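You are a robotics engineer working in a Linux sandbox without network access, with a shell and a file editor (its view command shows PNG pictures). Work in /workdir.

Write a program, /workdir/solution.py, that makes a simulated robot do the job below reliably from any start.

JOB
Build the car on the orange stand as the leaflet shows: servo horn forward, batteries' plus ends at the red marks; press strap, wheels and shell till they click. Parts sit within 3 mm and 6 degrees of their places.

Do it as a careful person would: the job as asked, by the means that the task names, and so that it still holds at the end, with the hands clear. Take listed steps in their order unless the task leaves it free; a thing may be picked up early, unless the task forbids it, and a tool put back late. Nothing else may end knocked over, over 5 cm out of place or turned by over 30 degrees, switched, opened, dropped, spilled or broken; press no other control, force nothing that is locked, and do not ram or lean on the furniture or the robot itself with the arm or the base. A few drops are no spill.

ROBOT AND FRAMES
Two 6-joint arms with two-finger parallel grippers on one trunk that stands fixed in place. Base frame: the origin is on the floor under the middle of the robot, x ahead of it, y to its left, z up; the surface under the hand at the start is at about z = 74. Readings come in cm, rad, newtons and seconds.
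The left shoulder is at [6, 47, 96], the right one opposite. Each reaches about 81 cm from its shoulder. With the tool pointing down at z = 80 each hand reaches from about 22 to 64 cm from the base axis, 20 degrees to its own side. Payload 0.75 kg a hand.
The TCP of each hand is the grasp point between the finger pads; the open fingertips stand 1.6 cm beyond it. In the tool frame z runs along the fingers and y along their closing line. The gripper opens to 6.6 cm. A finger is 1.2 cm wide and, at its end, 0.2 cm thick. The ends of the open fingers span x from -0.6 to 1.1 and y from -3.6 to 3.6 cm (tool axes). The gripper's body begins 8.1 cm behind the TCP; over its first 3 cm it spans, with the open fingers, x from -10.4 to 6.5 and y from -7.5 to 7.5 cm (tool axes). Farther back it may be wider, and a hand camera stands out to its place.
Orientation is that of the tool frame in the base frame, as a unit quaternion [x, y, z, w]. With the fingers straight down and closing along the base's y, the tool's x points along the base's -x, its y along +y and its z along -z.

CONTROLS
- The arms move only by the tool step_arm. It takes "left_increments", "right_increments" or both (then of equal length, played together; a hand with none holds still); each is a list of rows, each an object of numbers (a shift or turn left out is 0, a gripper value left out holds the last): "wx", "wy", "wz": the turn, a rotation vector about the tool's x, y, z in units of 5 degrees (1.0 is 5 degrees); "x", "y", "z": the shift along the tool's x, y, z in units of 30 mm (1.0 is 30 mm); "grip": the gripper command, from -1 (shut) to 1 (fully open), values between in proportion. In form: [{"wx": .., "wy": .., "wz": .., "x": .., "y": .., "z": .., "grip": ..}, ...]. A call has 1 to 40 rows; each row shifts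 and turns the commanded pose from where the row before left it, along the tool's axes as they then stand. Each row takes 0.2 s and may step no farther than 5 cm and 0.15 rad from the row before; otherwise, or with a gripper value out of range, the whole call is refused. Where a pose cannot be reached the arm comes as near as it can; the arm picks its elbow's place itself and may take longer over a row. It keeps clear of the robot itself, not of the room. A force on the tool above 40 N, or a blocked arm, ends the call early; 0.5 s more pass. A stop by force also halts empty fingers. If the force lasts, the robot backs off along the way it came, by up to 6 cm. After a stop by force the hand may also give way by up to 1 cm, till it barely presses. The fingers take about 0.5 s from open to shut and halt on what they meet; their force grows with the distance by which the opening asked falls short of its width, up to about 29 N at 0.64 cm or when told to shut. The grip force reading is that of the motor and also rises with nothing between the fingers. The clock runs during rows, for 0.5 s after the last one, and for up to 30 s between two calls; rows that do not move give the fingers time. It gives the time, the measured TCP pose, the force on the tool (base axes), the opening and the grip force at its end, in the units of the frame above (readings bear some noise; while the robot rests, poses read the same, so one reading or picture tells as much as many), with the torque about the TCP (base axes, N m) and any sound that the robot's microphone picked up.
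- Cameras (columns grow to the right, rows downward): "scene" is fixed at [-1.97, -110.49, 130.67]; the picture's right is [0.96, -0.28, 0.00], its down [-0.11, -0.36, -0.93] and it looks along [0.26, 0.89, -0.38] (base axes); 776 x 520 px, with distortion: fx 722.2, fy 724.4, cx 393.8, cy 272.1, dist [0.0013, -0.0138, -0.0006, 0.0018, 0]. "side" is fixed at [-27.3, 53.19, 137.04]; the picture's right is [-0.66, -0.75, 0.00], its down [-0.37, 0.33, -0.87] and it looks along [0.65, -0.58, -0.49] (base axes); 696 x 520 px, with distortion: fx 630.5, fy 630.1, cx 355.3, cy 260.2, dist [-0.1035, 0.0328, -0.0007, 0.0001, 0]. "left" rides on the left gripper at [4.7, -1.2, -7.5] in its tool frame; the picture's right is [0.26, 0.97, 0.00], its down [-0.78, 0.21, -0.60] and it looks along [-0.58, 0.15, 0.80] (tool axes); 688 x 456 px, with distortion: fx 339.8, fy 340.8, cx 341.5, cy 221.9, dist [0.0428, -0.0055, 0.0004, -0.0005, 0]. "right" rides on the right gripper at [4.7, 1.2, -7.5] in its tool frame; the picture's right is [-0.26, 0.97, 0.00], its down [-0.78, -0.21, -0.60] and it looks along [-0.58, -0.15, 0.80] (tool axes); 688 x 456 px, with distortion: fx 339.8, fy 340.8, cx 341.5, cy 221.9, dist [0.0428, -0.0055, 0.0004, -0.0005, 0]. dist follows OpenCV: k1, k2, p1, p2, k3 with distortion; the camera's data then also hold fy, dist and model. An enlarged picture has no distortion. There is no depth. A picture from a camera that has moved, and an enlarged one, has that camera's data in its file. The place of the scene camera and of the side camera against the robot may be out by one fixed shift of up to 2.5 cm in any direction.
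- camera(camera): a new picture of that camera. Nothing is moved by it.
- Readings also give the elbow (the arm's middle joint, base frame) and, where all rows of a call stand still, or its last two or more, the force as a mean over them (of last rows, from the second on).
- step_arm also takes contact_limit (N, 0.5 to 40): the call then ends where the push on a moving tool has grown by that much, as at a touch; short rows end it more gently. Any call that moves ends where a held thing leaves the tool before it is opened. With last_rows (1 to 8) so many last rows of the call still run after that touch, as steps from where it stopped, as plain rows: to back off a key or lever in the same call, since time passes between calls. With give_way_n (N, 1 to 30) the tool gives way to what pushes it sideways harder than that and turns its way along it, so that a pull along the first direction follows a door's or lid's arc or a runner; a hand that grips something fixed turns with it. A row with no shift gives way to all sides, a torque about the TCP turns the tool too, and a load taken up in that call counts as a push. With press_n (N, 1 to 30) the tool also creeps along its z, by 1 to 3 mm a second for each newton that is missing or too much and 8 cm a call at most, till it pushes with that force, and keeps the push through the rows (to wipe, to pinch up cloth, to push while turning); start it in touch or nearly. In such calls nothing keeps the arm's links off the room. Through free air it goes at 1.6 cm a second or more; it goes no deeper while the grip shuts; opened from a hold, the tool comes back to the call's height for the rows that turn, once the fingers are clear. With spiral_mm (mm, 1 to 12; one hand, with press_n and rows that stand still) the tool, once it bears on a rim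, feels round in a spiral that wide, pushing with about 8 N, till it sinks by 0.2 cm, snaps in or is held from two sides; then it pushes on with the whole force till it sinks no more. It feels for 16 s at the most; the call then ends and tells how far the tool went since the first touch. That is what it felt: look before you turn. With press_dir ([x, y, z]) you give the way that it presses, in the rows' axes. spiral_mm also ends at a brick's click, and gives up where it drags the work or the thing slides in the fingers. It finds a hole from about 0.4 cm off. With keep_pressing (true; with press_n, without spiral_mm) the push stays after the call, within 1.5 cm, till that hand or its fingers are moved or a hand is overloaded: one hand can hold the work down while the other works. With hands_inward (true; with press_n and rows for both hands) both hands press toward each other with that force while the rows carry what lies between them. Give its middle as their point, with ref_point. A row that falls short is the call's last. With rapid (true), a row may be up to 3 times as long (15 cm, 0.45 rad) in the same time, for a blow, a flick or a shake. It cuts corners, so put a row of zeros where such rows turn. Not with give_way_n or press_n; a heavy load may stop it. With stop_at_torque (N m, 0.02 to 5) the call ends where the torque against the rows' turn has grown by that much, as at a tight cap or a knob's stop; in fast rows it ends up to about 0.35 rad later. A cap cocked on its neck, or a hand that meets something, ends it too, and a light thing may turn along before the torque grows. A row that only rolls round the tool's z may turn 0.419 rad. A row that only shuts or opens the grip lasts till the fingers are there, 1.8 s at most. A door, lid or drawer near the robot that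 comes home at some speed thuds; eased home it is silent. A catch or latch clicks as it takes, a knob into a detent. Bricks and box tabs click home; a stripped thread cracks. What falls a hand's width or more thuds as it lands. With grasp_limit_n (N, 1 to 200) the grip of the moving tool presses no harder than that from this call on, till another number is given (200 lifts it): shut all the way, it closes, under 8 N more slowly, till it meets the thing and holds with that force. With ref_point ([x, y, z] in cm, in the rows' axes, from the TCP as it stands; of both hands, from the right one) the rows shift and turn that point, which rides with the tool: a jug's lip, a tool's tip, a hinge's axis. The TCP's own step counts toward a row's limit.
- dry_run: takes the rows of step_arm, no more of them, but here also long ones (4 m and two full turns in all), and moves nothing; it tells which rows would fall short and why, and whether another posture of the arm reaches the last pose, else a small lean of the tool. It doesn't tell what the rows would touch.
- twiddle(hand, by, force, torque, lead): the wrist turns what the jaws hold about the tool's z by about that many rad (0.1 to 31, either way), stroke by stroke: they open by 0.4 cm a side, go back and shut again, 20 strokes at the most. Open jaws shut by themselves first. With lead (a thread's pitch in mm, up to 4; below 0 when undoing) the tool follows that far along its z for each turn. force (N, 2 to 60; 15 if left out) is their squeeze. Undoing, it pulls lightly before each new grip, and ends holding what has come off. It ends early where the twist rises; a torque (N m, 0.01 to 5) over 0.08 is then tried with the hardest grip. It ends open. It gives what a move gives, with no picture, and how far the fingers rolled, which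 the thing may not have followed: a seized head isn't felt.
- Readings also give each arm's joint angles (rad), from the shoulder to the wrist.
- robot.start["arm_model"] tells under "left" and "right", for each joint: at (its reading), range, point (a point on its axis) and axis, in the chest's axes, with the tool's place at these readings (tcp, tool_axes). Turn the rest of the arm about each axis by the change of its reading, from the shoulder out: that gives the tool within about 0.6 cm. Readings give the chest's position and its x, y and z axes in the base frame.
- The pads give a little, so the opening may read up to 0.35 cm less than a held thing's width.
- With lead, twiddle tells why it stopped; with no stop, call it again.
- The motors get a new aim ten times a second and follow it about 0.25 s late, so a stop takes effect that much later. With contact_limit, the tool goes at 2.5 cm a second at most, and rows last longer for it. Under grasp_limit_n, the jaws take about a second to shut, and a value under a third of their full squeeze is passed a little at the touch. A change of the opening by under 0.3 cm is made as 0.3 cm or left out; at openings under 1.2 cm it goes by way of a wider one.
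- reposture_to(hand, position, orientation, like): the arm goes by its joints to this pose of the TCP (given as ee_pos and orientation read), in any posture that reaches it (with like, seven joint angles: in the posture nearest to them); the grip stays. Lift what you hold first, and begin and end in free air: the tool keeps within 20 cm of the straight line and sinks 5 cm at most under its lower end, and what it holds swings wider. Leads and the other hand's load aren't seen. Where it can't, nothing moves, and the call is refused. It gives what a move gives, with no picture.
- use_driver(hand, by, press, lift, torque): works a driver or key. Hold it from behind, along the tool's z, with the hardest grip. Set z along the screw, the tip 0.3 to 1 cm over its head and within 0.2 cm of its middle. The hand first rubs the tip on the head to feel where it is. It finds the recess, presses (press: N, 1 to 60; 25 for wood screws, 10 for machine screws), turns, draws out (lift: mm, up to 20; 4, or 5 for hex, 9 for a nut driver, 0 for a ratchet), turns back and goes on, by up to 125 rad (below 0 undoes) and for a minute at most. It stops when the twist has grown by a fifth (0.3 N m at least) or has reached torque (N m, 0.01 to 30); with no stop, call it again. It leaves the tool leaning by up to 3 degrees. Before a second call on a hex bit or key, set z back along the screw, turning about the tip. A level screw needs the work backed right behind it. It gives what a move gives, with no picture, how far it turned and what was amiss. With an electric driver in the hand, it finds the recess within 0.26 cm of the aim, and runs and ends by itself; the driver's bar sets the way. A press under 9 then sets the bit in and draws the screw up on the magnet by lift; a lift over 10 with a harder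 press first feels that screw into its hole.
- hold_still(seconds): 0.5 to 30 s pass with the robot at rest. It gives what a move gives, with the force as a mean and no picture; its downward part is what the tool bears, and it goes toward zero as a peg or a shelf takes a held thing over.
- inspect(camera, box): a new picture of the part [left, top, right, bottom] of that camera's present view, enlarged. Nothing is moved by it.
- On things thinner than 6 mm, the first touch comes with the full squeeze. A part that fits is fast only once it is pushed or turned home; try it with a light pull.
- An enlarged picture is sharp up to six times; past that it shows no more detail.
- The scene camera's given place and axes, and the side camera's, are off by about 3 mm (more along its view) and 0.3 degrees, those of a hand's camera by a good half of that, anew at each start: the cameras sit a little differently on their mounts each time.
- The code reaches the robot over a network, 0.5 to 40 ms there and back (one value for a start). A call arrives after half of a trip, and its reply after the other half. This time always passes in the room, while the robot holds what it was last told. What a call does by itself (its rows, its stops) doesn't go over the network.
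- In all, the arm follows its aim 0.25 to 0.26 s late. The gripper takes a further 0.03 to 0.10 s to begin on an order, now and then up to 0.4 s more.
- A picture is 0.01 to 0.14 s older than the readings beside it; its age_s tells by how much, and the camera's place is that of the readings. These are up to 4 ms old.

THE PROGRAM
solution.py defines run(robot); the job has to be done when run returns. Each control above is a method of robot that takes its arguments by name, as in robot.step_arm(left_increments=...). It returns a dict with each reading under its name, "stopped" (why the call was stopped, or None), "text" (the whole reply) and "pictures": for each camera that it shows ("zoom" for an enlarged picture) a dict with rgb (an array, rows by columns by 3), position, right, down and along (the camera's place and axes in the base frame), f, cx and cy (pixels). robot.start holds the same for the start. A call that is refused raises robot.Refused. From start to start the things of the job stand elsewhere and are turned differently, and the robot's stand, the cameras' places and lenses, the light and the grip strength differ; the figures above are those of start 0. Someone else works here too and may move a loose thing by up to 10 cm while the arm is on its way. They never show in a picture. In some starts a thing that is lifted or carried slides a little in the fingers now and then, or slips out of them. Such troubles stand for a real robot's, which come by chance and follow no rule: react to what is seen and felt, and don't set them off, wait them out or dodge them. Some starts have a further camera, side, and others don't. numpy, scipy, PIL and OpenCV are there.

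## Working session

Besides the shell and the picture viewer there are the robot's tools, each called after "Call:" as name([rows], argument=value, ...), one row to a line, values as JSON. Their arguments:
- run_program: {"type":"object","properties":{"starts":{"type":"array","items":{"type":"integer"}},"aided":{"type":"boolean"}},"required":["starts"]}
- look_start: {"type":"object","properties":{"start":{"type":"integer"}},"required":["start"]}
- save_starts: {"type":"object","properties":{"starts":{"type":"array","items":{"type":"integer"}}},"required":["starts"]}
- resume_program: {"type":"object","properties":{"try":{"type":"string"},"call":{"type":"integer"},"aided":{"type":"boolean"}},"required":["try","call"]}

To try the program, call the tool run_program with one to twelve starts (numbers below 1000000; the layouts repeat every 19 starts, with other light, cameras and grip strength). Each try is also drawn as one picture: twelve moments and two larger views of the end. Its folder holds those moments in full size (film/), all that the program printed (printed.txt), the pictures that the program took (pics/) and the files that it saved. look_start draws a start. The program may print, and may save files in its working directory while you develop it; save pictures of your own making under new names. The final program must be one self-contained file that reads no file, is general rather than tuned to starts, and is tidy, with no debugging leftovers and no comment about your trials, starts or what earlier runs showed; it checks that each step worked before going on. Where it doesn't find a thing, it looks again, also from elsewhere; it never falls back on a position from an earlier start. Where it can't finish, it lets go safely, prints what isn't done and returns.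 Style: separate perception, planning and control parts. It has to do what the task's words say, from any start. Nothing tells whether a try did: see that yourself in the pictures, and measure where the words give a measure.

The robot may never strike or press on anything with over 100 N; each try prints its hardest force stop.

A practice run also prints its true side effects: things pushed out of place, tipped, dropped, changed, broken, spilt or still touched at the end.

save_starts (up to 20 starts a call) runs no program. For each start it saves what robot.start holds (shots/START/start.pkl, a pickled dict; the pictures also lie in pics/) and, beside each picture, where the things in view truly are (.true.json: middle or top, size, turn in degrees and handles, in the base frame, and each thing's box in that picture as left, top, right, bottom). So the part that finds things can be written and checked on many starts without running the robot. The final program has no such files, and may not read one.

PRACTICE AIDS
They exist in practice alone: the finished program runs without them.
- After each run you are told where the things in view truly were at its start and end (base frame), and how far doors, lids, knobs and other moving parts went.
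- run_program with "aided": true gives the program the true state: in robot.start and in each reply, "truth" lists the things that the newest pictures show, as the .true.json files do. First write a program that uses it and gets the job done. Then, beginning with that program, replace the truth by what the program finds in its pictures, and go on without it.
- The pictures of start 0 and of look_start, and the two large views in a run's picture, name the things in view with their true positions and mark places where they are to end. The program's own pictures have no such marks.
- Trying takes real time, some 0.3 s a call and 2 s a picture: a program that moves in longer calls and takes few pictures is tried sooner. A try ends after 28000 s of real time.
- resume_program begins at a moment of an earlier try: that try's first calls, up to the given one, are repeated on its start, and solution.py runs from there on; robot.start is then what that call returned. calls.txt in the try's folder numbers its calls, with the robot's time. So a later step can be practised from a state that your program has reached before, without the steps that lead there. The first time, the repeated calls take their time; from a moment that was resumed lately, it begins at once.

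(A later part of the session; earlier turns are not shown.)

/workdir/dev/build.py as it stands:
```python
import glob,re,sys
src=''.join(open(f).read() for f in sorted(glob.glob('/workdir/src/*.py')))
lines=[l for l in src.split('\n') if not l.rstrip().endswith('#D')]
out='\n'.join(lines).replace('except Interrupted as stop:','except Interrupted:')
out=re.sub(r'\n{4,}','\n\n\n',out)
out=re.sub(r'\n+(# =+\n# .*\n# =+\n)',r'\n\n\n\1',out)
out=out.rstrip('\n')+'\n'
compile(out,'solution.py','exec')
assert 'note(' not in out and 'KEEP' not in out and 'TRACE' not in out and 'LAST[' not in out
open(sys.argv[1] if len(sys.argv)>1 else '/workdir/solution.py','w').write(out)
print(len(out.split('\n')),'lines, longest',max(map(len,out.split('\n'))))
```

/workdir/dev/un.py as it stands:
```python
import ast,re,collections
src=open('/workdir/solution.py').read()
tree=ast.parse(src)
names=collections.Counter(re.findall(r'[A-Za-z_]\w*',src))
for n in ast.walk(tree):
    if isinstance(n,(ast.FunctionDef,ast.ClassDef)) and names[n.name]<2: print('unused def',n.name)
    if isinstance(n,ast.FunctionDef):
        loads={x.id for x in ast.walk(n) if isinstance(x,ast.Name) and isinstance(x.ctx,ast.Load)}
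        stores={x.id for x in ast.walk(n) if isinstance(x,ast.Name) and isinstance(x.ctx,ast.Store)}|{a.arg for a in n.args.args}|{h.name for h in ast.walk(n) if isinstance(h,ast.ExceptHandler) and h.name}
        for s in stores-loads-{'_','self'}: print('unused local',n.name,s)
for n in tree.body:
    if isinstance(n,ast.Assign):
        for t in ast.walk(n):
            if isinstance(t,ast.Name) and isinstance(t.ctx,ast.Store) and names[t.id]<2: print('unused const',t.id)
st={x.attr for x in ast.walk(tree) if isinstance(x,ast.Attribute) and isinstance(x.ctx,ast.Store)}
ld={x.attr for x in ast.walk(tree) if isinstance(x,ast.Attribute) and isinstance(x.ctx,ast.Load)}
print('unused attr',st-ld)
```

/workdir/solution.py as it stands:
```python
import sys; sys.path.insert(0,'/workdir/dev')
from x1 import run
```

```bash
cd /workdir/dev; python build.py; python un.py; wc -l /workdir/solution.py; head -30 /workdir/solution.py; cp /workdir/solution.py /workdir/dev/sol_071.py
```

```text
2369 lines, longest 145
unused def run
unused attr set()
2368 /workdir/solution.py
"""Builds the model car on its stand with two soft-jointed arms.

Lengths are in cm and angles in rad. A pose is a 4 x 4 matrix. The world frame is that of the
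cutting mat's grid, which lies close to the robot's base frame.
"""
import contextlib
import itertools
import math
import time

import cv2
import numpy as np
from scipy.spatial import ConvexHull
from scipy.spatial.distance import cdist
from scipy.spatial.transform import Rotation


# ======================================================================================
# Geometry
# ======================================================================================

X, Y, Z = np.eye(3)
DEG = math.pi / 180


def turn(vector):
    """Rotation matrix of a rotation vector."""
    return cv2.Rodrigues(np.asarray(vector, float))[0]
```

Call:
run_program(starts=[209,210,211,212])

```text
start 209: the program ran to its end; ended at 1170 s after 610 calls; force stops 1, the hardest at 40 N; side effects: none; picture: runs/071_start209/film.png
truly, at the start (base frame, cm): club motor middle [41.6, 11.0, 74.8], turned 62.0 degrees; steering servo middle [35.3, 7.3, 74.9], turned -17.0 degrees; race battery middle [43.5, -19.6, 74.9], turned 90.0 degrees; race battery middle [43.5, -23.8, 74.9], turned 90.0 degrees; race battery middle [43.5, -28.0, 74.9], turned 90.0 degrees; race battery middle [43.5, -32.2, 74.9], turned 90.0 degrees; motor strap middle [40.7, 2.3, 74.6], turned -160.0 degrees; race wheel middle [29.5, -19.7, 75.6], turned 0.0 degrees; race wheel middle [29.5, -24.3, 75.6], turned 0.0 degrees; race wheel middle [29.5, 14.3, 75.6], turned 180.0 degrees; race wheel middle [29.5, 9.7, 75.6], turned 180.0 degrees; blue body shell middle [41.3, 27.9, 75.9], turned -132.0 degrees; model car leaflet middle [56.2, -8.6, 88.3], turned -88.0 degrees
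truly, at the end (base frame, cm): club motor middle [42.1, -5.0, 80.0], turned -180.0 degrees; steering servo middle [34.0, -5.0, 80.2], turned 90.0 degrees; race battery middle [37.8, -7.0, 79.8], turned -90.0 degrees; race battery middle [37.8, -4.4, 79.8], turned -90.0 degrees; race battery middle [37.7, -2.9, 79.8], turned 90.0 degrees; race battery middle [37.7, -5.6, 79.8], turned 90.0 degrees; motor strap middle [41.8, -5.0, 80.4], turned -90.0 degrees; race wheel middle [34.1, -8.0, 80.0], turned 0.0 degrees; race wheel middle [43.5, -8.0, 80.0], turned 0.0 degrees; race wheel middle [43.5, -2.0, 80.0], turned 180.0 degrees; race wheel middle [34.1, -2.0, 80.0], turned 180.0 degrees; blue body shell middle [38.7, -5.0, 81.1], turned 90.0 degrees; white paint pot middle [53.8, -52.8, 76.2], turned -87.0 degrees; green paint pot middle [53.0, -58.0, 76.2], turned -85.0 degrees; red paint pot middle [58.5, -50.5, 76.2], turned -110.0 degrees; junior prize cup middle [46.5, -72.5, 78.9], turned -81.0 degrees
Setback at the battery in bay 2: the battery does not go in
The car is built.

start 210: the program ran to its end; ended at 1287 s after 677 calls; force stops 0; side effects: none; picture: runs/071_start210/film.png
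truly, at the start (base frame, cm): club motor middle [48.4, 16.8, 74.8], turned -90.0 degrees; steering servo middle [49.4, -0.9, 74.9], turned -79.0 degrees; race battery middle [58.5, -29.6, 74.9], turned 90.0 degrees; race battery middle [58.5, -33.8, 74.9], turned 90.0 degrees; race battery middle [58.5, -38.0, 74.9], turned 90.0 degrees; race battery middle [58.5, -42.2, 74.9], turned 90.0 degrees; motor strap middle [62.2, 11.6, 74.6], turned 51.0 degrees; race wheel middle [44.5, -29.7, 75.6], turned 0.0 degrees; race wheel middle [44.5, -34.3, 75.6], turned 0.0 degrees; race wheel middle [44.5, 4.3, 75.6], turned 180.0 degrees; race wheel middle [44.5, -0.3, 75.6], turned 180.0 degrees; blue body shell middle [53.3, 26.9, 75.9], turned -73.0 degrees; model car leaflet middle [70.7, -19.7, 88.3], turned -88.0 degrees
truly, at the end (base frame, cm): club motor middle [57.2, -15.0, 80.0], turned -180.0 degrees; steering servo middle [49.1, -15.0, 80.2], turned 90.0 degrees; race battery middle [52.8, -13.0, 79.8], turned 90.0 degrees; race battery middle [52.7, -15.7, 79.8], turned 90.0 degrees; race battery middle [52.8, -17.0, 79.8], turned -90.0 degrees; race battery middle [52.8, -14.3, 79.8], turned -90.0 degrees; motor strap middle [56.8, -15.0, 80.4], turned 90.0 degrees; race wheel middle [49.1, -18.0, 80.0], turned 0.0 degrees; race wheel middle [58.5, -18.0, 80.0], turned 0.0 degrees; race wheel middle [58.5, -12.0, 80.0], turned -180.0 degrees; race wheel middle [49.1, -12.0, 80.0], turned 180.0 degrees; blue body shell middle [53.7, -15.0, 81.1], turned 90.0 degrees
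Setback at the motor: the fingers do not get round the motor
The car is built.

start 211: the program ran to its end; ended at 1293 s after 675 calls; force stops 1, the hardest at 40 N; side effects: none; picture: runs/071_start211/film.png
truly, at the start (base frame, cm): club motor middle [56.9, 25.9, 74.8], turned 68.0 degrees; steering servo middle [52.2, 13.5, 74.9], turned -173.0 degrees; race battery middle [53.5, -19.6, 74.9], turned 90.0 degrees; race battery middle [53.5, -23.8, 74.9], turned 90.0 degrees; race battery middle [53.5, -28.0, 74.9], turned 90.0 degrees; race battery middle [53.5, -32.2, 74.9], turned 90.0 degrees; motor strap middle [53.5, 21.0, 74.6], turned 165.0 degrees; race wheel middle [39.5, -19.7, 75.6], turned 0.0 degrees; race wheel middle [39.5, -24.3, 75.6], turned 0.0 degrees; race wheel middle [39.5, 14.3, 75.6], turned 180.0 degrees; race wheel middle [39.5, 9.7, 75.6], turned 180.0 degrees; blue body shell middle [49.6, 3.3, 75.9], turned 88.0 degrees; model car leaflet middle [66.4, -5.0, 88.3], turned -90.0 degrees
truly, at the end (base frame, cm): club motor middle [52.2, -5.0, 80.0], turned 180.0 degrees; steering servo middle [44.1, -5.0, 80.2], turned 90.0 degrees; race battery middle [47.7, -3.0, 79.8], turned 91.0 degrees; race battery middle [47.7, -5.7, 79.8], turned 90.0 degrees; race battery middle [47.8, -4.3, 79.8], turned -90.0 degrees; race battery middle [47.8, -7.1, 79.8], turned -90.0 degrees; motor strap middle [51.8, -5.0, 80.4], turned 90.0 degrees; race wheel middle [44.1, -8.0, 80.0], turned 0.0 degrees; race wheel middle [53.5, -8.0, 80.0], turned 0.0 degrees; race wheel middle [44.1, -2.0, 80.0], turned 180.0 degrees; race wheel middle [53.5, -2.0, 80.0], turned 180.0 degrees; blue body shell middle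 [48.7, -5.0, 81.1], turned 90.0 degrees; white paint pot middle [63.8, -52.8, 76.2], turned -87.0 degrees; green paint pot middle [63.0, -58.0, 76.2], turned -85.0 degrees; junior prize cup middle [56.5, -72.5, 78.9], turned -81.0 degrees; red paint pot middle [68.5, -50.5, 76.2], turned -110.0 degrees
The car is built.

start 212: the program ran to its end; ended at 1280 s after 664 calls; force stops 0; side effects: none; picture: runs/071_start212/film.png
truly, at the start (base frame, cm): club motor middle [42.9, 0.6, 74.8], turned -5.0 degrees; steering servo middle [33.8, 1.3, 74.9], turned -98.0 degrees; race battery middle [43.5, -24.6, 74.9], turned 90.0 degrees; race battery middle [43.5, -28.8, 74.9], turned 90.0 degrees; race battery middle [43.5, -33.0, 74.9], turned 90.0 degrees; race battery middle [43.5, -37.2, 74.9], turned 90.0 degrees; motor strap middle [28.1, 18.6, 74.6], turned 37.0 degrees; race wheel middle [29.5, -24.7, 75.6], turned 0.0 degrees; race wheel middle [29.5, -29.3, 75.6], turned 0.0 degrees; race wheel middle [29.5, 9.3, 75.6], turned 180.0 degrees; race wheel middle [29.5, 4.7, 75.6], turned 180.0 degrees; blue body shell middle [47.8, 21.5, 75.9], turned -73.0 degrees; model car leaflet middle [55.8, -8.1, 88.3], turned -87.0 degrees
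truly, at the end (base frame, cm): club motor middle [42.2, -10.0, 80.0], turned -180.0 degrees; steering servo middle [34.1, -10.0, 80.2], turned 90.0 degrees; race battery middle [37.7, -10.6, 79.8], turned 90.0 degrees; race battery middle [37.7, -7.9, 79.8], turned 91.0 degrees; race battery middle [37.8, -9.3, 79.8], turned -90.0 degrees; race battery middle [37.8, -12.0, 79.8], turned -90.0 degrees; motor strap middle [41.8, -10.0, 80.4], turned -90.0 degrees; race wheel middle [34.1, -13.0, 80.0], turned 0.0 degrees; race wheel middle [43.5, -13.0, 80.0], turned 0.0 degrees; race wheel middle [43.5, -7.0, 80.0], turned -180.0 degrees; race wheel middle [34.1, -7.0, 80.0], turned 180.0 degrees; blue body shell middle [38.7, -10.0, 81.1], turned 90.0 degrees; white paint pot middle [53.8, -57.8, 76.2], turned -87.0 degrees; green paint pot middle [53.0, -63.0, 76.2], turned -85.0 degrees; red paint pot middle [58.5, -55.5, 76.2], turned -110.0 degrees; blue paint pot middle [59.2, -60.0, 76.2], turned -115.0 degrees
Setback at the body shell: stopped in row 7 (right hand): the held thing left the tool; the commanded pose is now the measured one
Setback at the body shell: the fingers do not get round the shell
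The car is built.
```

```bash
cd /workdir; cmp solution.py dev/sol_071.py && echo same; ls runs | tail -8; python dev/vb.py 071; cat dev/vb.py
```

```text
same
070_start1013
070_start1023
070_start1027
070_start1032
071_start209
071_start210
071_start211
071_start212
import sys,glob,cv2,numpy as np
# for each run: the enlarged picture that shows most yellow (all batteries in their bays), and the last film frame
tiles=[]
for d in sorted(sum((glob.glob(f'/workdir/runs/{r}_start*') for r in sys.argv[1:]),[])):
    fs=sorted(glob.glob(d+'/pics/*_zoom.png'),key=lambda f:int(f.split('/')[-1].split('_')[0]));best=(0,None)
    for f in fs:
        im=cv2.imread(f);h=cv2.cvtColor(im,cv2.COLOR_BGR2HSV)
        y=((h[...,0]>18)&(h[...,0]<34)&(h[...,1]>120)&(h[...,2]>110)).mean();r=(((h[...,0]<5)|(h[...,0]>172))&(h[...,1]>120)).mean()
        if y*(r>0.004)>best[0]: best=(y,im,f)
    t=cv2.resize(best[1],(480,318));cv2.putText(t,d.split('_')[-1],(5,20),0,0.7,(255,0,255),2);tiles.append(t)
while len(tiles)%2: tiles.append(0*tiles[0])
n=4 if len(tiles)%4==0 and len(tiles)>4 else 2
cv2.imwrite('/workdir/dev/s.png',np.vstack([np.hstack(tiles[i:i+n]) for i in range(0,len(tiles),n)]))
```

View /workdir/runs/071_start212/film.png

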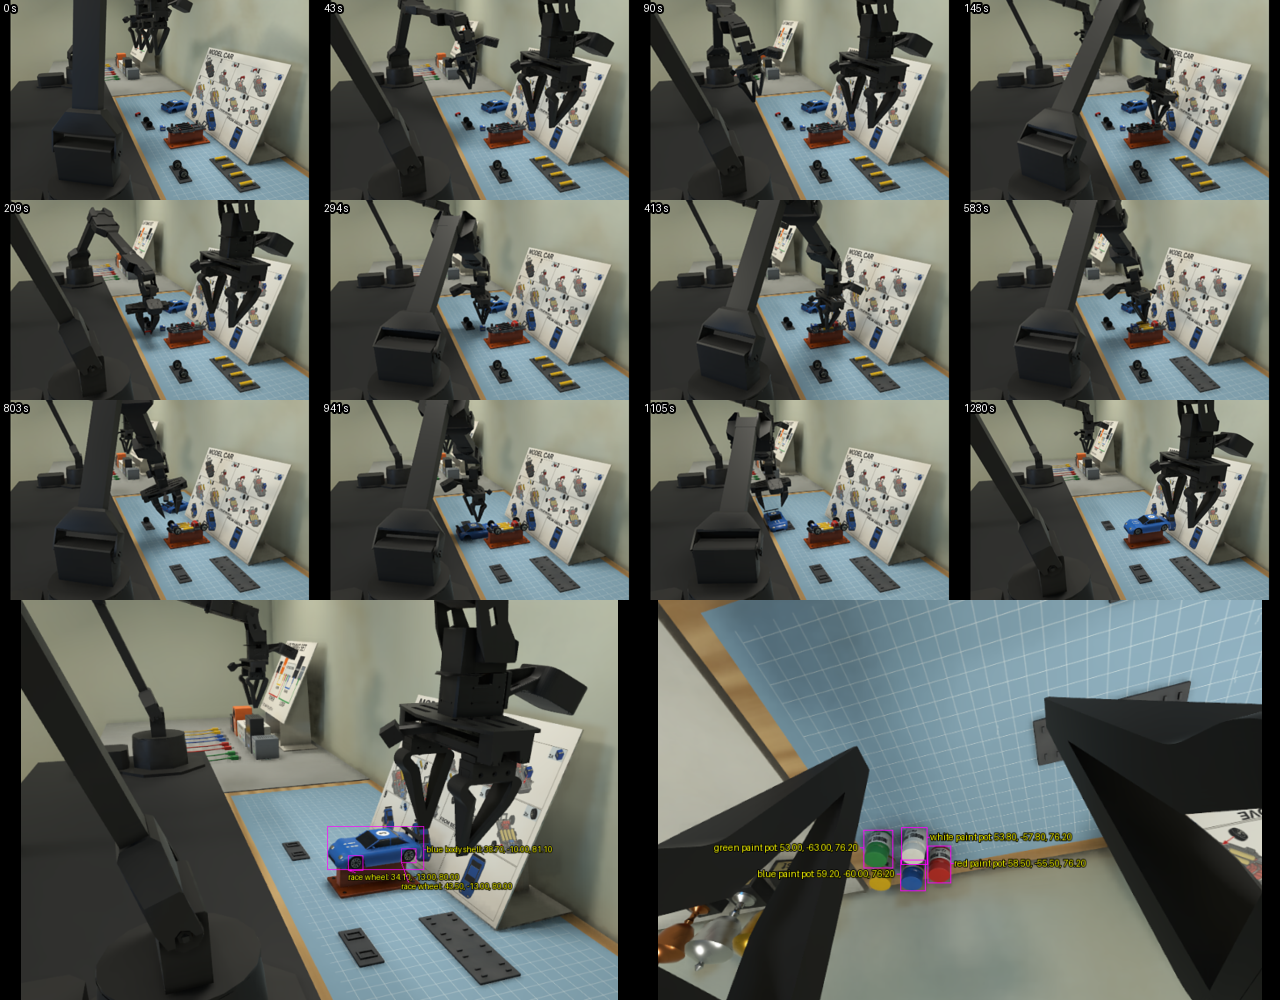

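View /workdir/dev/s.png

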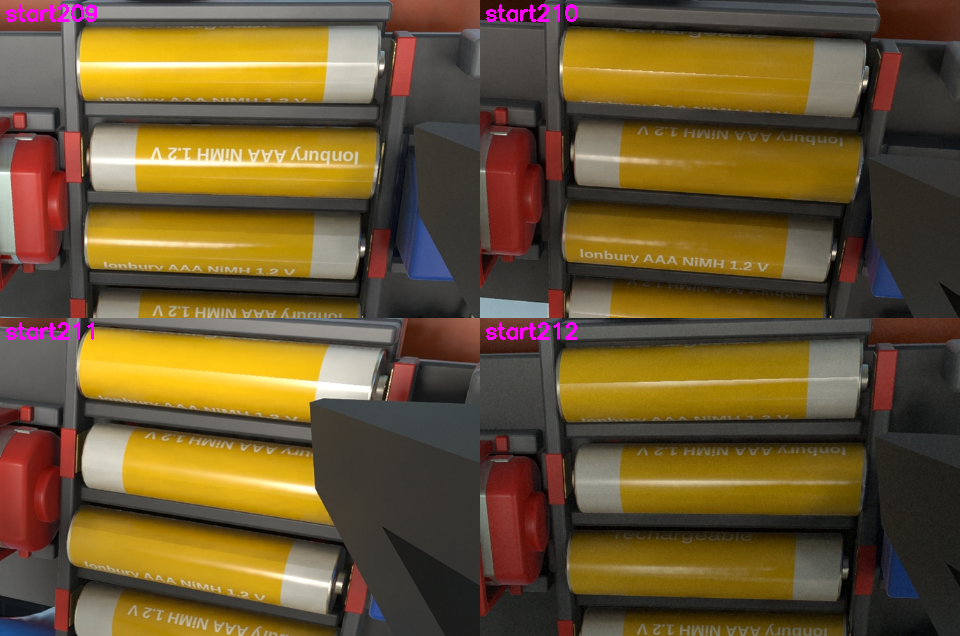

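Call:
run_program(starts=[213,214,215,216])

```text
start 213: the program ran to its end; ended at 1081 s after 559 calls; force stops 0; side effects: none; picture: runs/072_start213/film.png
truly, at the start (base frame, cm): club motor middle [27.8, 23.4, 74.8], turned -47.0 degrees; steering servo middle [39.9, 9.2, 74.9], turned -14.0 degrees; race battery middle [43.5, -19.6, 74.9], turned 90.0 degrees; race battery middle [43.5, -23.8, 74.9], turned 90.0 degrees; race battery middle [43.5, -28.0, 74.9], turned 90.0 degrees; race battery middle [43.5, -32.2, 74.9], turned 90.0 degrees; motor strap middle [26.9, -1.1, 74.6], turned -51.0 degrees; race wheel middle [29.5, -19.7, 75.6], turned 0.0 degrees; race wheel middle [29.5, -24.3, 75.6], turned 0.0 degrees; race wheel middle [29.5, 14.3, 75.6], turned 180.0 degrees; race wheel middle [29.5, 9.7, 75.6], turned 180.0 degrees; blue body shell middle [46.4, 27.0, 75.9], turned 107.0 degrees; model car leaflet middle [55.8, -5.7, 88.3], turned -91.0 degrees
truly, at the end (base frame, cm): club motor middle [42.2, -5.0, 80.0], turned 179.0 degrees; steering servo middle [34.0, -5.0, 80.2], turned 90.0 degrees; race battery middle [37.7, -5.7, 79.8], turned 90.0 degrees; race battery middle [37.7, -3.0, 79.8], turned 90.0 degrees; race battery middle [37.8, -4.3, 79.8], turned -90.0 degrees; race battery middle [37.8, -7.1, 79.8], turned -90.0 degrees; motor strap middle [41.8, -5.0, 80.4], turned 90.0 degrees; race wheel middle [34.1, -8.0, 80.0], turned 0.0 degrees; race wheel middle [43.5, -8.0, 80.0], turned 0.0 degrees; race wheel middle [43.5, -2.0, 80.0], turned 180.0 degrees; race wheel middle [34.1, -2.0, 80.0], turned 180.0 degrees; blue body shell middle [38.7, -5.0, 81.1], turned 90.0 degrees; white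 paint pot middle [53.8, -52.8, 76.2], turned -87.0 degrees; green paint pot middle [53.0, -58.0, 76.2], turned -85.0 degrees; red paint pot middle [58.5, -50.5, 76.2], turned -110.0 degrees; junior prize cup middle [46.5, -72.5, 78.9], turned -81.0 degrees
The car is built.

start 214: the program ran to its end; ended at 1089 s after 602 calls; force stops 0; side effects: none; picture: runs/072_start214/film.png
truly, at the start (base frame, cm): club motor middle [47.8, 3.7, 74.8], turned 58.0 degrees; steering servo middle [45.1, -3.1, 74.9], turned 113.0 degrees; race battery middle [48.5, -29.6, 74.9], turned 90.0 degrees; race battery middle [48.5, -33.8, 74.9], turned 90.0 degrees; race battery middle [48.5, -38.0, 74.9], turned 90.0 degrees; race battery middle [48.5, -42.2, 74.9], turned 90.0 degrees; motor strap middle [55.8, 9.8, 74.6], turned 117.0 degrees; race wheel middle [34.5, -29.7, 75.6], turned 0.0 degrees; race wheel middle [34.5, -34.3, 75.6], turned 0.0 degrees; race wheel middle [34.5, 4.3, 75.6], turned 180.0 degrees; race wheel middle [34.5, -0.3, 75.6], turned 180.0 degrees; blue body shell middle [46.4, 23.7, 75.9], turned 143.0 degrees; model car leaflet middle [61.5, -15.4, 88.3], turned -90.0 degrees
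truly, at the end (base frame, cm): club motor middle [47.1, -15.0, 80.0], turned 180.0 degrees; steering servo middle [39.1, -15.0, 80.2], turned 90.0 degrees; race battery middle [42.8, -14.3, 79.8], turned -90.0 degrees; race battery middle [42.7, -15.7, 79.8], turned 90.0 degrees; race battery middle [42.7, -12.9, 79.8], turned 90.0 degrees; race battery middle [42.8, -17.0, 79.8], turned -90.0 degrees; motor strap middle [46.8, -15.0, 80.4], turned -90.0 degrees; race wheel middle [39.1, -18.0, 80.0], turned 0.0 degrees; race wheel middle [48.5, -18.0, 80.0], turned 0.0 degrees; race wheel middle [48.5, -12.0, 80.0], turned -180.0 degrees; race wheel middle [39.1, -12.0, 80.0], turned 180.0 degrees; blue body shell middle [43.7, -15.0, 81.1], turned 90.0 degrees; white paint pot middle [58.8, -62.8, 76.2], turned -87.0 degrees; green paint pot middle [58.0, -68.0, 76.2], turned -85.0 degrees; red paint pot middle [63.5, -60.5, 76.2], turned -110.0 degrees; model car leaflet middle [61.5, -15.4, 88.3], turned -90.0 degrees
Setback at the battery in bay 1: the battery has moved
Setback at the front right wheel: the fingers do not get round the wheel
Setback at the body shell: the shell has moved
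The car is built.

start 215: the program ran to its end; ended at 924 s after 535 calls; force stops 0; side effects: none; picture: runs/072_start215/film.png
truly, at the start (base frame, cm): club motor middle [29.3, -9.3, 74.8], turned 150.0 degrees; steering servo middle [36.9, -4.7, 74.9], turned -153.0 degrees; race battery middle [43.5, -29.6, 74.9], turned 90.0 degrees; race battery middle [43.5, -33.8, 74.9], turned 90.0 degrees; race battery middle [43.5, -38.0, 74.9], turned 90.0 degrees; race battery middle [43.5, -42.2, 74.9], turned 90.0 degrees; motor strap middle [45.0, -23.0, 74.6], turned -62.0 degrees; race wheel middle [29.5, -29.7, 75.6], turned 0.0 degrees; race wheel middle [29.5, -34.3, 75.6], turned 0.0 degrees; race wheel middle [29.5, 4.3, 75.6], turned 180.0 degrees; race wheel middle [29.5, -0.3, 75.6], turned 180.0 degrees; blue body shell middle [37.2, 14.9, 75.9], turned -127.0 degrees; model car leaflet middle [55.8, -8.6, 88.3], turned -90.0 degrees; white paint pot middle [53.8, -62.8, 76.2], turned -87.0 degrees; red paint pot middle [58.5, -60.5, 76.2], turned -110.0 degrees
truly, at the end (base frame, cm): club motor middle [42.2, -15.0, 80.0], turned 180.0 degrees; steering servo middle [34.0, -15.0, 80.2], turned 90.0 degrees; race battery middle [37.7, -12.9, 79.8], turned 89.0 degrees; race battery middle [37.7, -15.7, 79.8], turned 90.0 degrees; race battery middle [37.8, -14.3, 79.8], turned -90.0 degrees; race battery middle [37.8, -17.0, 79.8], turned -90.0 degrees; motor strap middle [41.8, -15.0, 80.4], turned -90.0 degrees; race wheel middle [34.1, -18.0, 80.0], turned 0.0 degrees; race wheel middle [43.5, -18.0, 80.0], turned 0.0 degrees; race wheel middle [43.5, -12.0, 80.0], turned -180.0 degrees; race wheel middle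 [34.1, -12.0, 80.0], turned 180.0 degrees; blue body shell middle [38.7, -15.0, 81.1], turned 90.0 degrees; white paint pot middle [53.8, -62.8, 76.2], turned -87.0 degrees; red paint pot middle [58.5, -60.5, 76.2], turned -110.0 degrees; green paint pot middle [53.0, -68.0, 76.2], turned -85.0 degrees; blue paint pot middle [59.2, -65.0, 76.2], turned -115.0 degrees
The car is built.

start 216: the program ran to its end; ended at 901 s after 507 calls; force stops 0; side effects: none; picture: runs/072_start216/film.png
truly, at the start (base frame, cm): club motor middle [23.9, -11.8, 74.8], turned -146.0 degrees; steering servo middle [29.4, 5.4, 74.9], turned -39.0 degrees; race battery middle [43.5, -14.6, 74.9], turned 90.0 degrees; race battery middle [43.5, -18.8, 74.9], turned 90.0 degrees; race battery middle [43.5, -23.0, 74.9], turned 90.0 degrees; race battery middle [43.5, -27.2, 74.9], turned 90.0 degrees; motor strap middle [36.5, 10.8, 74.6], turned 52.0 degrees; race wheel middle [29.5, -14.7, 75.6], turned 0.0 degrees; race wheel middle [29.5, -19.3, 75.6], turned 0.0 degrees; race wheel middle [29.5, 19.3, 75.6], turned 180.0 degrees; race wheel middle [29.5, 14.7, 75.6], turned 180.0 degrees; blue body shell middle [52.3, 32.9, 75.9], turned -12.0 degrees; model car leaflet middle [56.0, 0.5, 88.3], turned -91.0 degrees
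truly, at the end (base frame, cm): club motor middle [42.1, 0.0, 80.0], turned -180.0 degrees; steering servo middle [34.0, 0.0, 80.2], turned 90.0 degrees; race battery middle [37.7, -0.6, 79.8], turned 90.0 degrees; race battery middle [37.7, 2.1, 79.8], turned 90.0 degrees; race battery middle [37.8, 0.7, 79.8], turned -91.0 degrees; race battery middle [37.8, -2.1, 79.8], turned -90.0 degrees; motor strap middle [41.8, 0.0, 80.4], turned 90.0 degrees; race wheel middle [34.1, -3.0, 80.0], turned 0.0 degrees; race wheel middle [43.5, -3.0, 80.0], turned 0.0 degrees; race wheel middle [43.5, 3.0, 80.0], turned 180.0 degrees; race wheel middle [34.1, 3.0, 80.0], turned 180.0 degrees; blue body shell middle [38.7, 0.0, 81.1], turned 90.0 degrees; white paint pot middle [53.8, -47.8, 76.2], turned -87.0 degrees; green paint pot middle [53.0, -53.0, 76.2], turned -85.0 degrees; junior prize cup middle [46.5, -67.5, 78.9], turned -81.0 degrees; red paint pot middle [58.5, -45.5, 76.2], turned -110.0 degrees
The car is built.
```

Call:
run_program(starts=[217,218,219,220])

```text
start 217: the program ran to its end; ended at 1090 s after 588 calls; force stops 0; side effects: none; picture: runs/073_start217/film.png
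truly, at the start (base frame, cm): club motor middle [41.3, -19.2, 74.8], turned 170.0 degrees; steering servo middle [29.7, -9.3, 74.9], turned -11.0 degrees; race battery middle [48.5, -24.6, 74.9], turned 90.0 degrees; race battery middle [48.5, -28.8, 74.9], turned 90.0 degrees; race battery middle [48.5, -33.0, 74.9], turned 90.0 degrees; race battery middle [48.5, -37.2, 74.9], turned 90.0 degrees; motor strap middle [36.9, 21.2, 74.6], turned -129.0 degrees; race wheel middle [34.5, -24.7, 75.6], turned 0.0 degrees; race wheel middle [34.5, -29.3, 75.6], turned 0.0 degrees; race wheel middle [34.5, 9.3, 75.6], turned 180.0 degrees; race wheel middle [34.5, 4.7, 75.6], turned 180.0 degrees; blue body shell middle [46.8, 25.8, 75.9], turned 30.0 degrees; model car leaflet middle [61.0, -7.1, 88.3], turned -90.0 degrees
truly, at the end (base frame, cm): club motor middle [47.1, -10.0, 80.0], turned -180.0 degrees; steering servo middle [39.1, -10.0, 80.2], turned 90.0 degrees; race battery middle [42.8, -10.7, 79.8], turned 90.0 degrees; race battery middle [42.7, -7.9, 79.8], turned 90.0 degrees; race battery middle [42.8, -12.0, 79.8], turned -90.0 degrees; race battery middle [42.8, -9.3, 79.8], turned -90.0 degrees; motor strap middle [46.8, -10.0, 80.4], turned -90.0 degrees; race wheel middle [39.1, -13.0, 80.0], turned 0.0 degrees; race wheel middle [48.5, -13.0, 80.0], turned 0.0 degrees; race wheel middle [48.5, -7.0, 80.0], turned -180.0 degrees; race wheel middle [39.1, -7.0, 80.0], turned 180.0 degrees; blue body shell middle [43.7, -10.0, 81.1], turned 89.0 degrees; white paint pot middle [58.8, -57.8, 76.2], turned -87.0 degrees; green paint pot middle [58.0, -63.0, 76.2], turned -85.0 degrees; red paint pot middle [63.5, -55.5, 76.2], turned -110.0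 degrees; junior prize cup middle [51.5, -77.5, 78.9], turned -81.0 degrees
Setback at the front right wheel: the wheel does not go in
The car is built.

start 218: the program ran to its end; ended at 815 s after 447 calls; force stops 0; side effects: none; picture: runs/073_start218/film.png
truly, at the start (base frame, cm): club motor middle [43.8, 10.7, 74.8], turned -172.0 degrees; steering servo middle [37.7, 12.0, 74.9], turned 126.0 degrees; race battery middle [43.5, -14.6, 74.9], turned 90.0 degrees; race battery middle [43.5, -18.8, 74.9], turned 90.0 degrees; race battery middle [43.5, -23.0, 74.9], turned 90.0 degrees; race battery middle [43.5, -27.2, 74.9], turned 90.0 degrees; motor strap middle [51.1, 22.4, 74.6], turned 95.0 degrees; race wheel middle [29.5, -14.7, 75.6], turned 0.0 degrees; race wheel middle [29.5, -19.3, 75.6], turned 0.0 degrees; race wheel middle [29.5, 19.3, 75.6], turned -180.0 degrees; race wheel middle [29.5, 14.7, 75.6], turned -180.0 degrees; blue body shell middle [39.6, 30.5, 75.9], turned -150.0 degrees; model car leaflet middle [56.2, -2.2, 88.3], turned -91.0 degrees
truly, at the end (base frame, cm): club motor middle [42.1, 0.0, 80.0], turned 180.0 degrees; steering servo middle [34.1, 0.0, 80.2], turned 90.0 degrees; race battery middle [37.8, 0.7, 79.8], turned -90.0 degrees; race battery middle [37.7, -0.6, 79.8], turned 90.0 degrees; race battery middle [37.7, 2.0, 79.8], turned 90.0 degrees; race battery middle [37.8, -2.0, 79.8], turned -90.0 degrees; motor strap middle [41.8, 0.0, 80.4], turned 90.0 degrees; race wheel middle [34.1, -3.0, 80.0], turned 0.0 degrees; race wheel middle [43.5, -3.0, 80.0], turned 0.0 degrees; race wheel middle [43.5, 3.0, 80.0], turned -180.0 degrees; race wheel middle [34.1, 3.0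, 80.0], turned -180.0 degrees; blue body shell middle [38.7, 0.0, 81.1], turned 90.0 degrees; white paint pot middle [53.8, -47.8, 76.2], turned -87.0 degrees; green paint pot middle [53.0, -53.0, 76.2], turned -85.0 degrees; junior prize cup middle [46.5, -67.5, 78.9], turned -81.0 degrees; red paint pot middle [58.5, -45.5, 76.2], turned -110.0 degrees
The car is built.

start 219: the program ran to its end; ended at 915 s after 502 calls; force stops 0; side effects: none; picture: runs/073_start219/film.png
truly, at the start (base frame, cm): club motor middle [29.2, -16.6, 74.8], turned 141.0 degrees; steering servo middle [46.7, -3.7, 74.9], turned 30.0 degrees; race battery middle [48.5, -29.6, 74.9], turned 90.0 degrees; race battery middle [48.5, -33.8, 74.9], turned 90.0 degrees; race battery middle [48.5, -38.0, 74.9], turned 90.0 degrees; race battery middle [48.5, -42.2, 74.9], turned 90.0 degrees; motor strap middle [36.6, -8.6, 74.6], turned -173.0 degrees; race wheel middle [34.5, -29.7, 75.6], turned 0.0 degrees; race wheel middle [34.5, -34.3, 75.6], turned 0.0 degrees; race wheel middle [34.5, 4.3, 75.6], turned 180.0 degrees; race wheel middle [34.5, -0.3, 75.6], turned 180.0 degrees; blue body shell middle [40.1, 16.5, 75.9], turned -82.0 degrees; model car leaflet middle [61.4, -15.0, 88.3], turned -90.0 degrees
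truly, at the end (base frame, cm): club motor middle [47.2, -15.0, 80.0], turned 180.0 degrees; steering servo middle [39.0, -15.0, 80.2], turned 90.0 degrees; race battery middle [42.7, -14.3, 79.8], turned -90.0 degrees; race battery middle [42.7, -13.0, 79.8], turned 90.0 degrees; race battery middle [42.7, -15.7, 79.8], turned 90.0 degrees; race battery middle [42.8, -17.1, 79.8], turned -90.0 degrees; motor strap middle [46.8, -15.0, 80.4], turned 90.0 degrees; race wheel middle [39.1, -18.0, 80.0], turned 0.0 degrees; race wheel middle [48.5, -18.0, 80.0], turned 0.0 degrees; race wheel middle [48.5, -12.0, 80.0], turned -180.0 degrees; race wheel middle [39.1, -12.0, 80.0], turned 180.0 degrees; blue body shell middle [43.7, -15.0, 81.1], turned 90.0 degrees; white paint pot middle [58.8, -62.8, 76.2], turned -87.0 degrees; green paint pot middle [58.0, -68.0, 76.2], turned -85.0 degrees; red paint pot middle [63.5, -60.5, 76.2], turned -110.0 degrees; blue paint pot middle [64.2, -65.0, 76.2], turned -115.0 degrees
Setback at the battery in bay 1: the battery has moved
The car is built.

start 220: the program ran to its end; ended at 872 s after 498 calls; force stops 0; side effects: none; picture: runs/073_start220/film.png
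truly, at the start (base frame, cm): club motor middle [30.6, -9.4, 74.8], turned 179.0 degrees; steering servo middle [43.3, -3.6, 74.9], turned 54.0 degrees; race battery middle [43.5, -29.6, 74.9], turned 90.0 degrees; race battery middle [43.5, -33.8, 74.9], turned 90.0 degrees; race battery middle [43.5, -38.0, 74.9], turned 90.0 degrees; race battery middle [43.5, -42.2, 74.9], turned 90.0 degrees; motor strap middle [35.3, -27.1, 74.6], turned -175.0 degrees; race wheel middle [29.5, -29.7, 75.6], turned 0.0 degrees; race wheel middle [29.5, -34.3, 75.6], turned 0.0 degrees; race wheel middle [29.5, 4.3, 75.6], turned 180.0 degrees; race wheel middle [29.5, -0.3, 75.6], turned 180.0 degrees; blue body shell middle [38.1, 15.8, 75.9], turned -31.0 degrees; model car leaflet middle [56.4, -15.0, 88.3], turned -90.0 degrees
truly, at the end (base frame, cm): club motor middle [42.1, -15.0, 80.0], turned -180.0 degrees; steering servo middle [34.1, -15.0, 80.2], turned 90.0 degrees; race battery middle [37.7, -15.6, 79.8], turned 90.0 degrees; race battery middle [37.7, -12.9, 79.8], turned 90.0 degrees; race battery middle [37.8, -14.3, 79.8], turned -90.0 degrees; race battery middle [37.8, -17.0, 79.8], turned -90.0 degrees; motor strap middle [41.8, -15.0, 80.4], turned 90.0 degrees; race wheel middle [34.1, -18.0, 80.0], turned 0.0 degrees; race wheel middle [43.5, -18.0, 80.0], turned 0.0 degrees; race wheel middle [43.5, -12.0, 80.0], turned -180.0 degrees; race wheel middle [34.1, -12.0, 80.0], turned 180.0 degrees; blue body shell middle [38.7, -15.0, 81.1], turned 90.0 degrees; white paint pot middle [53.8, -62.8, 76.2], turned -87.0 degrees; red paint pot middle [58.5, -60.5, 76.2], turned -110.0 degrees; green paint pot middle [53.0, -68.0, 76.2], turned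 -85.0 degrees; blue paint pot middle [59.2, -65.0, 76.2], turned -115.0 degrees
The car is built.
```

```bash
cd /workdir; python dev/vb.py 072 073
```

```text
(no output)
```

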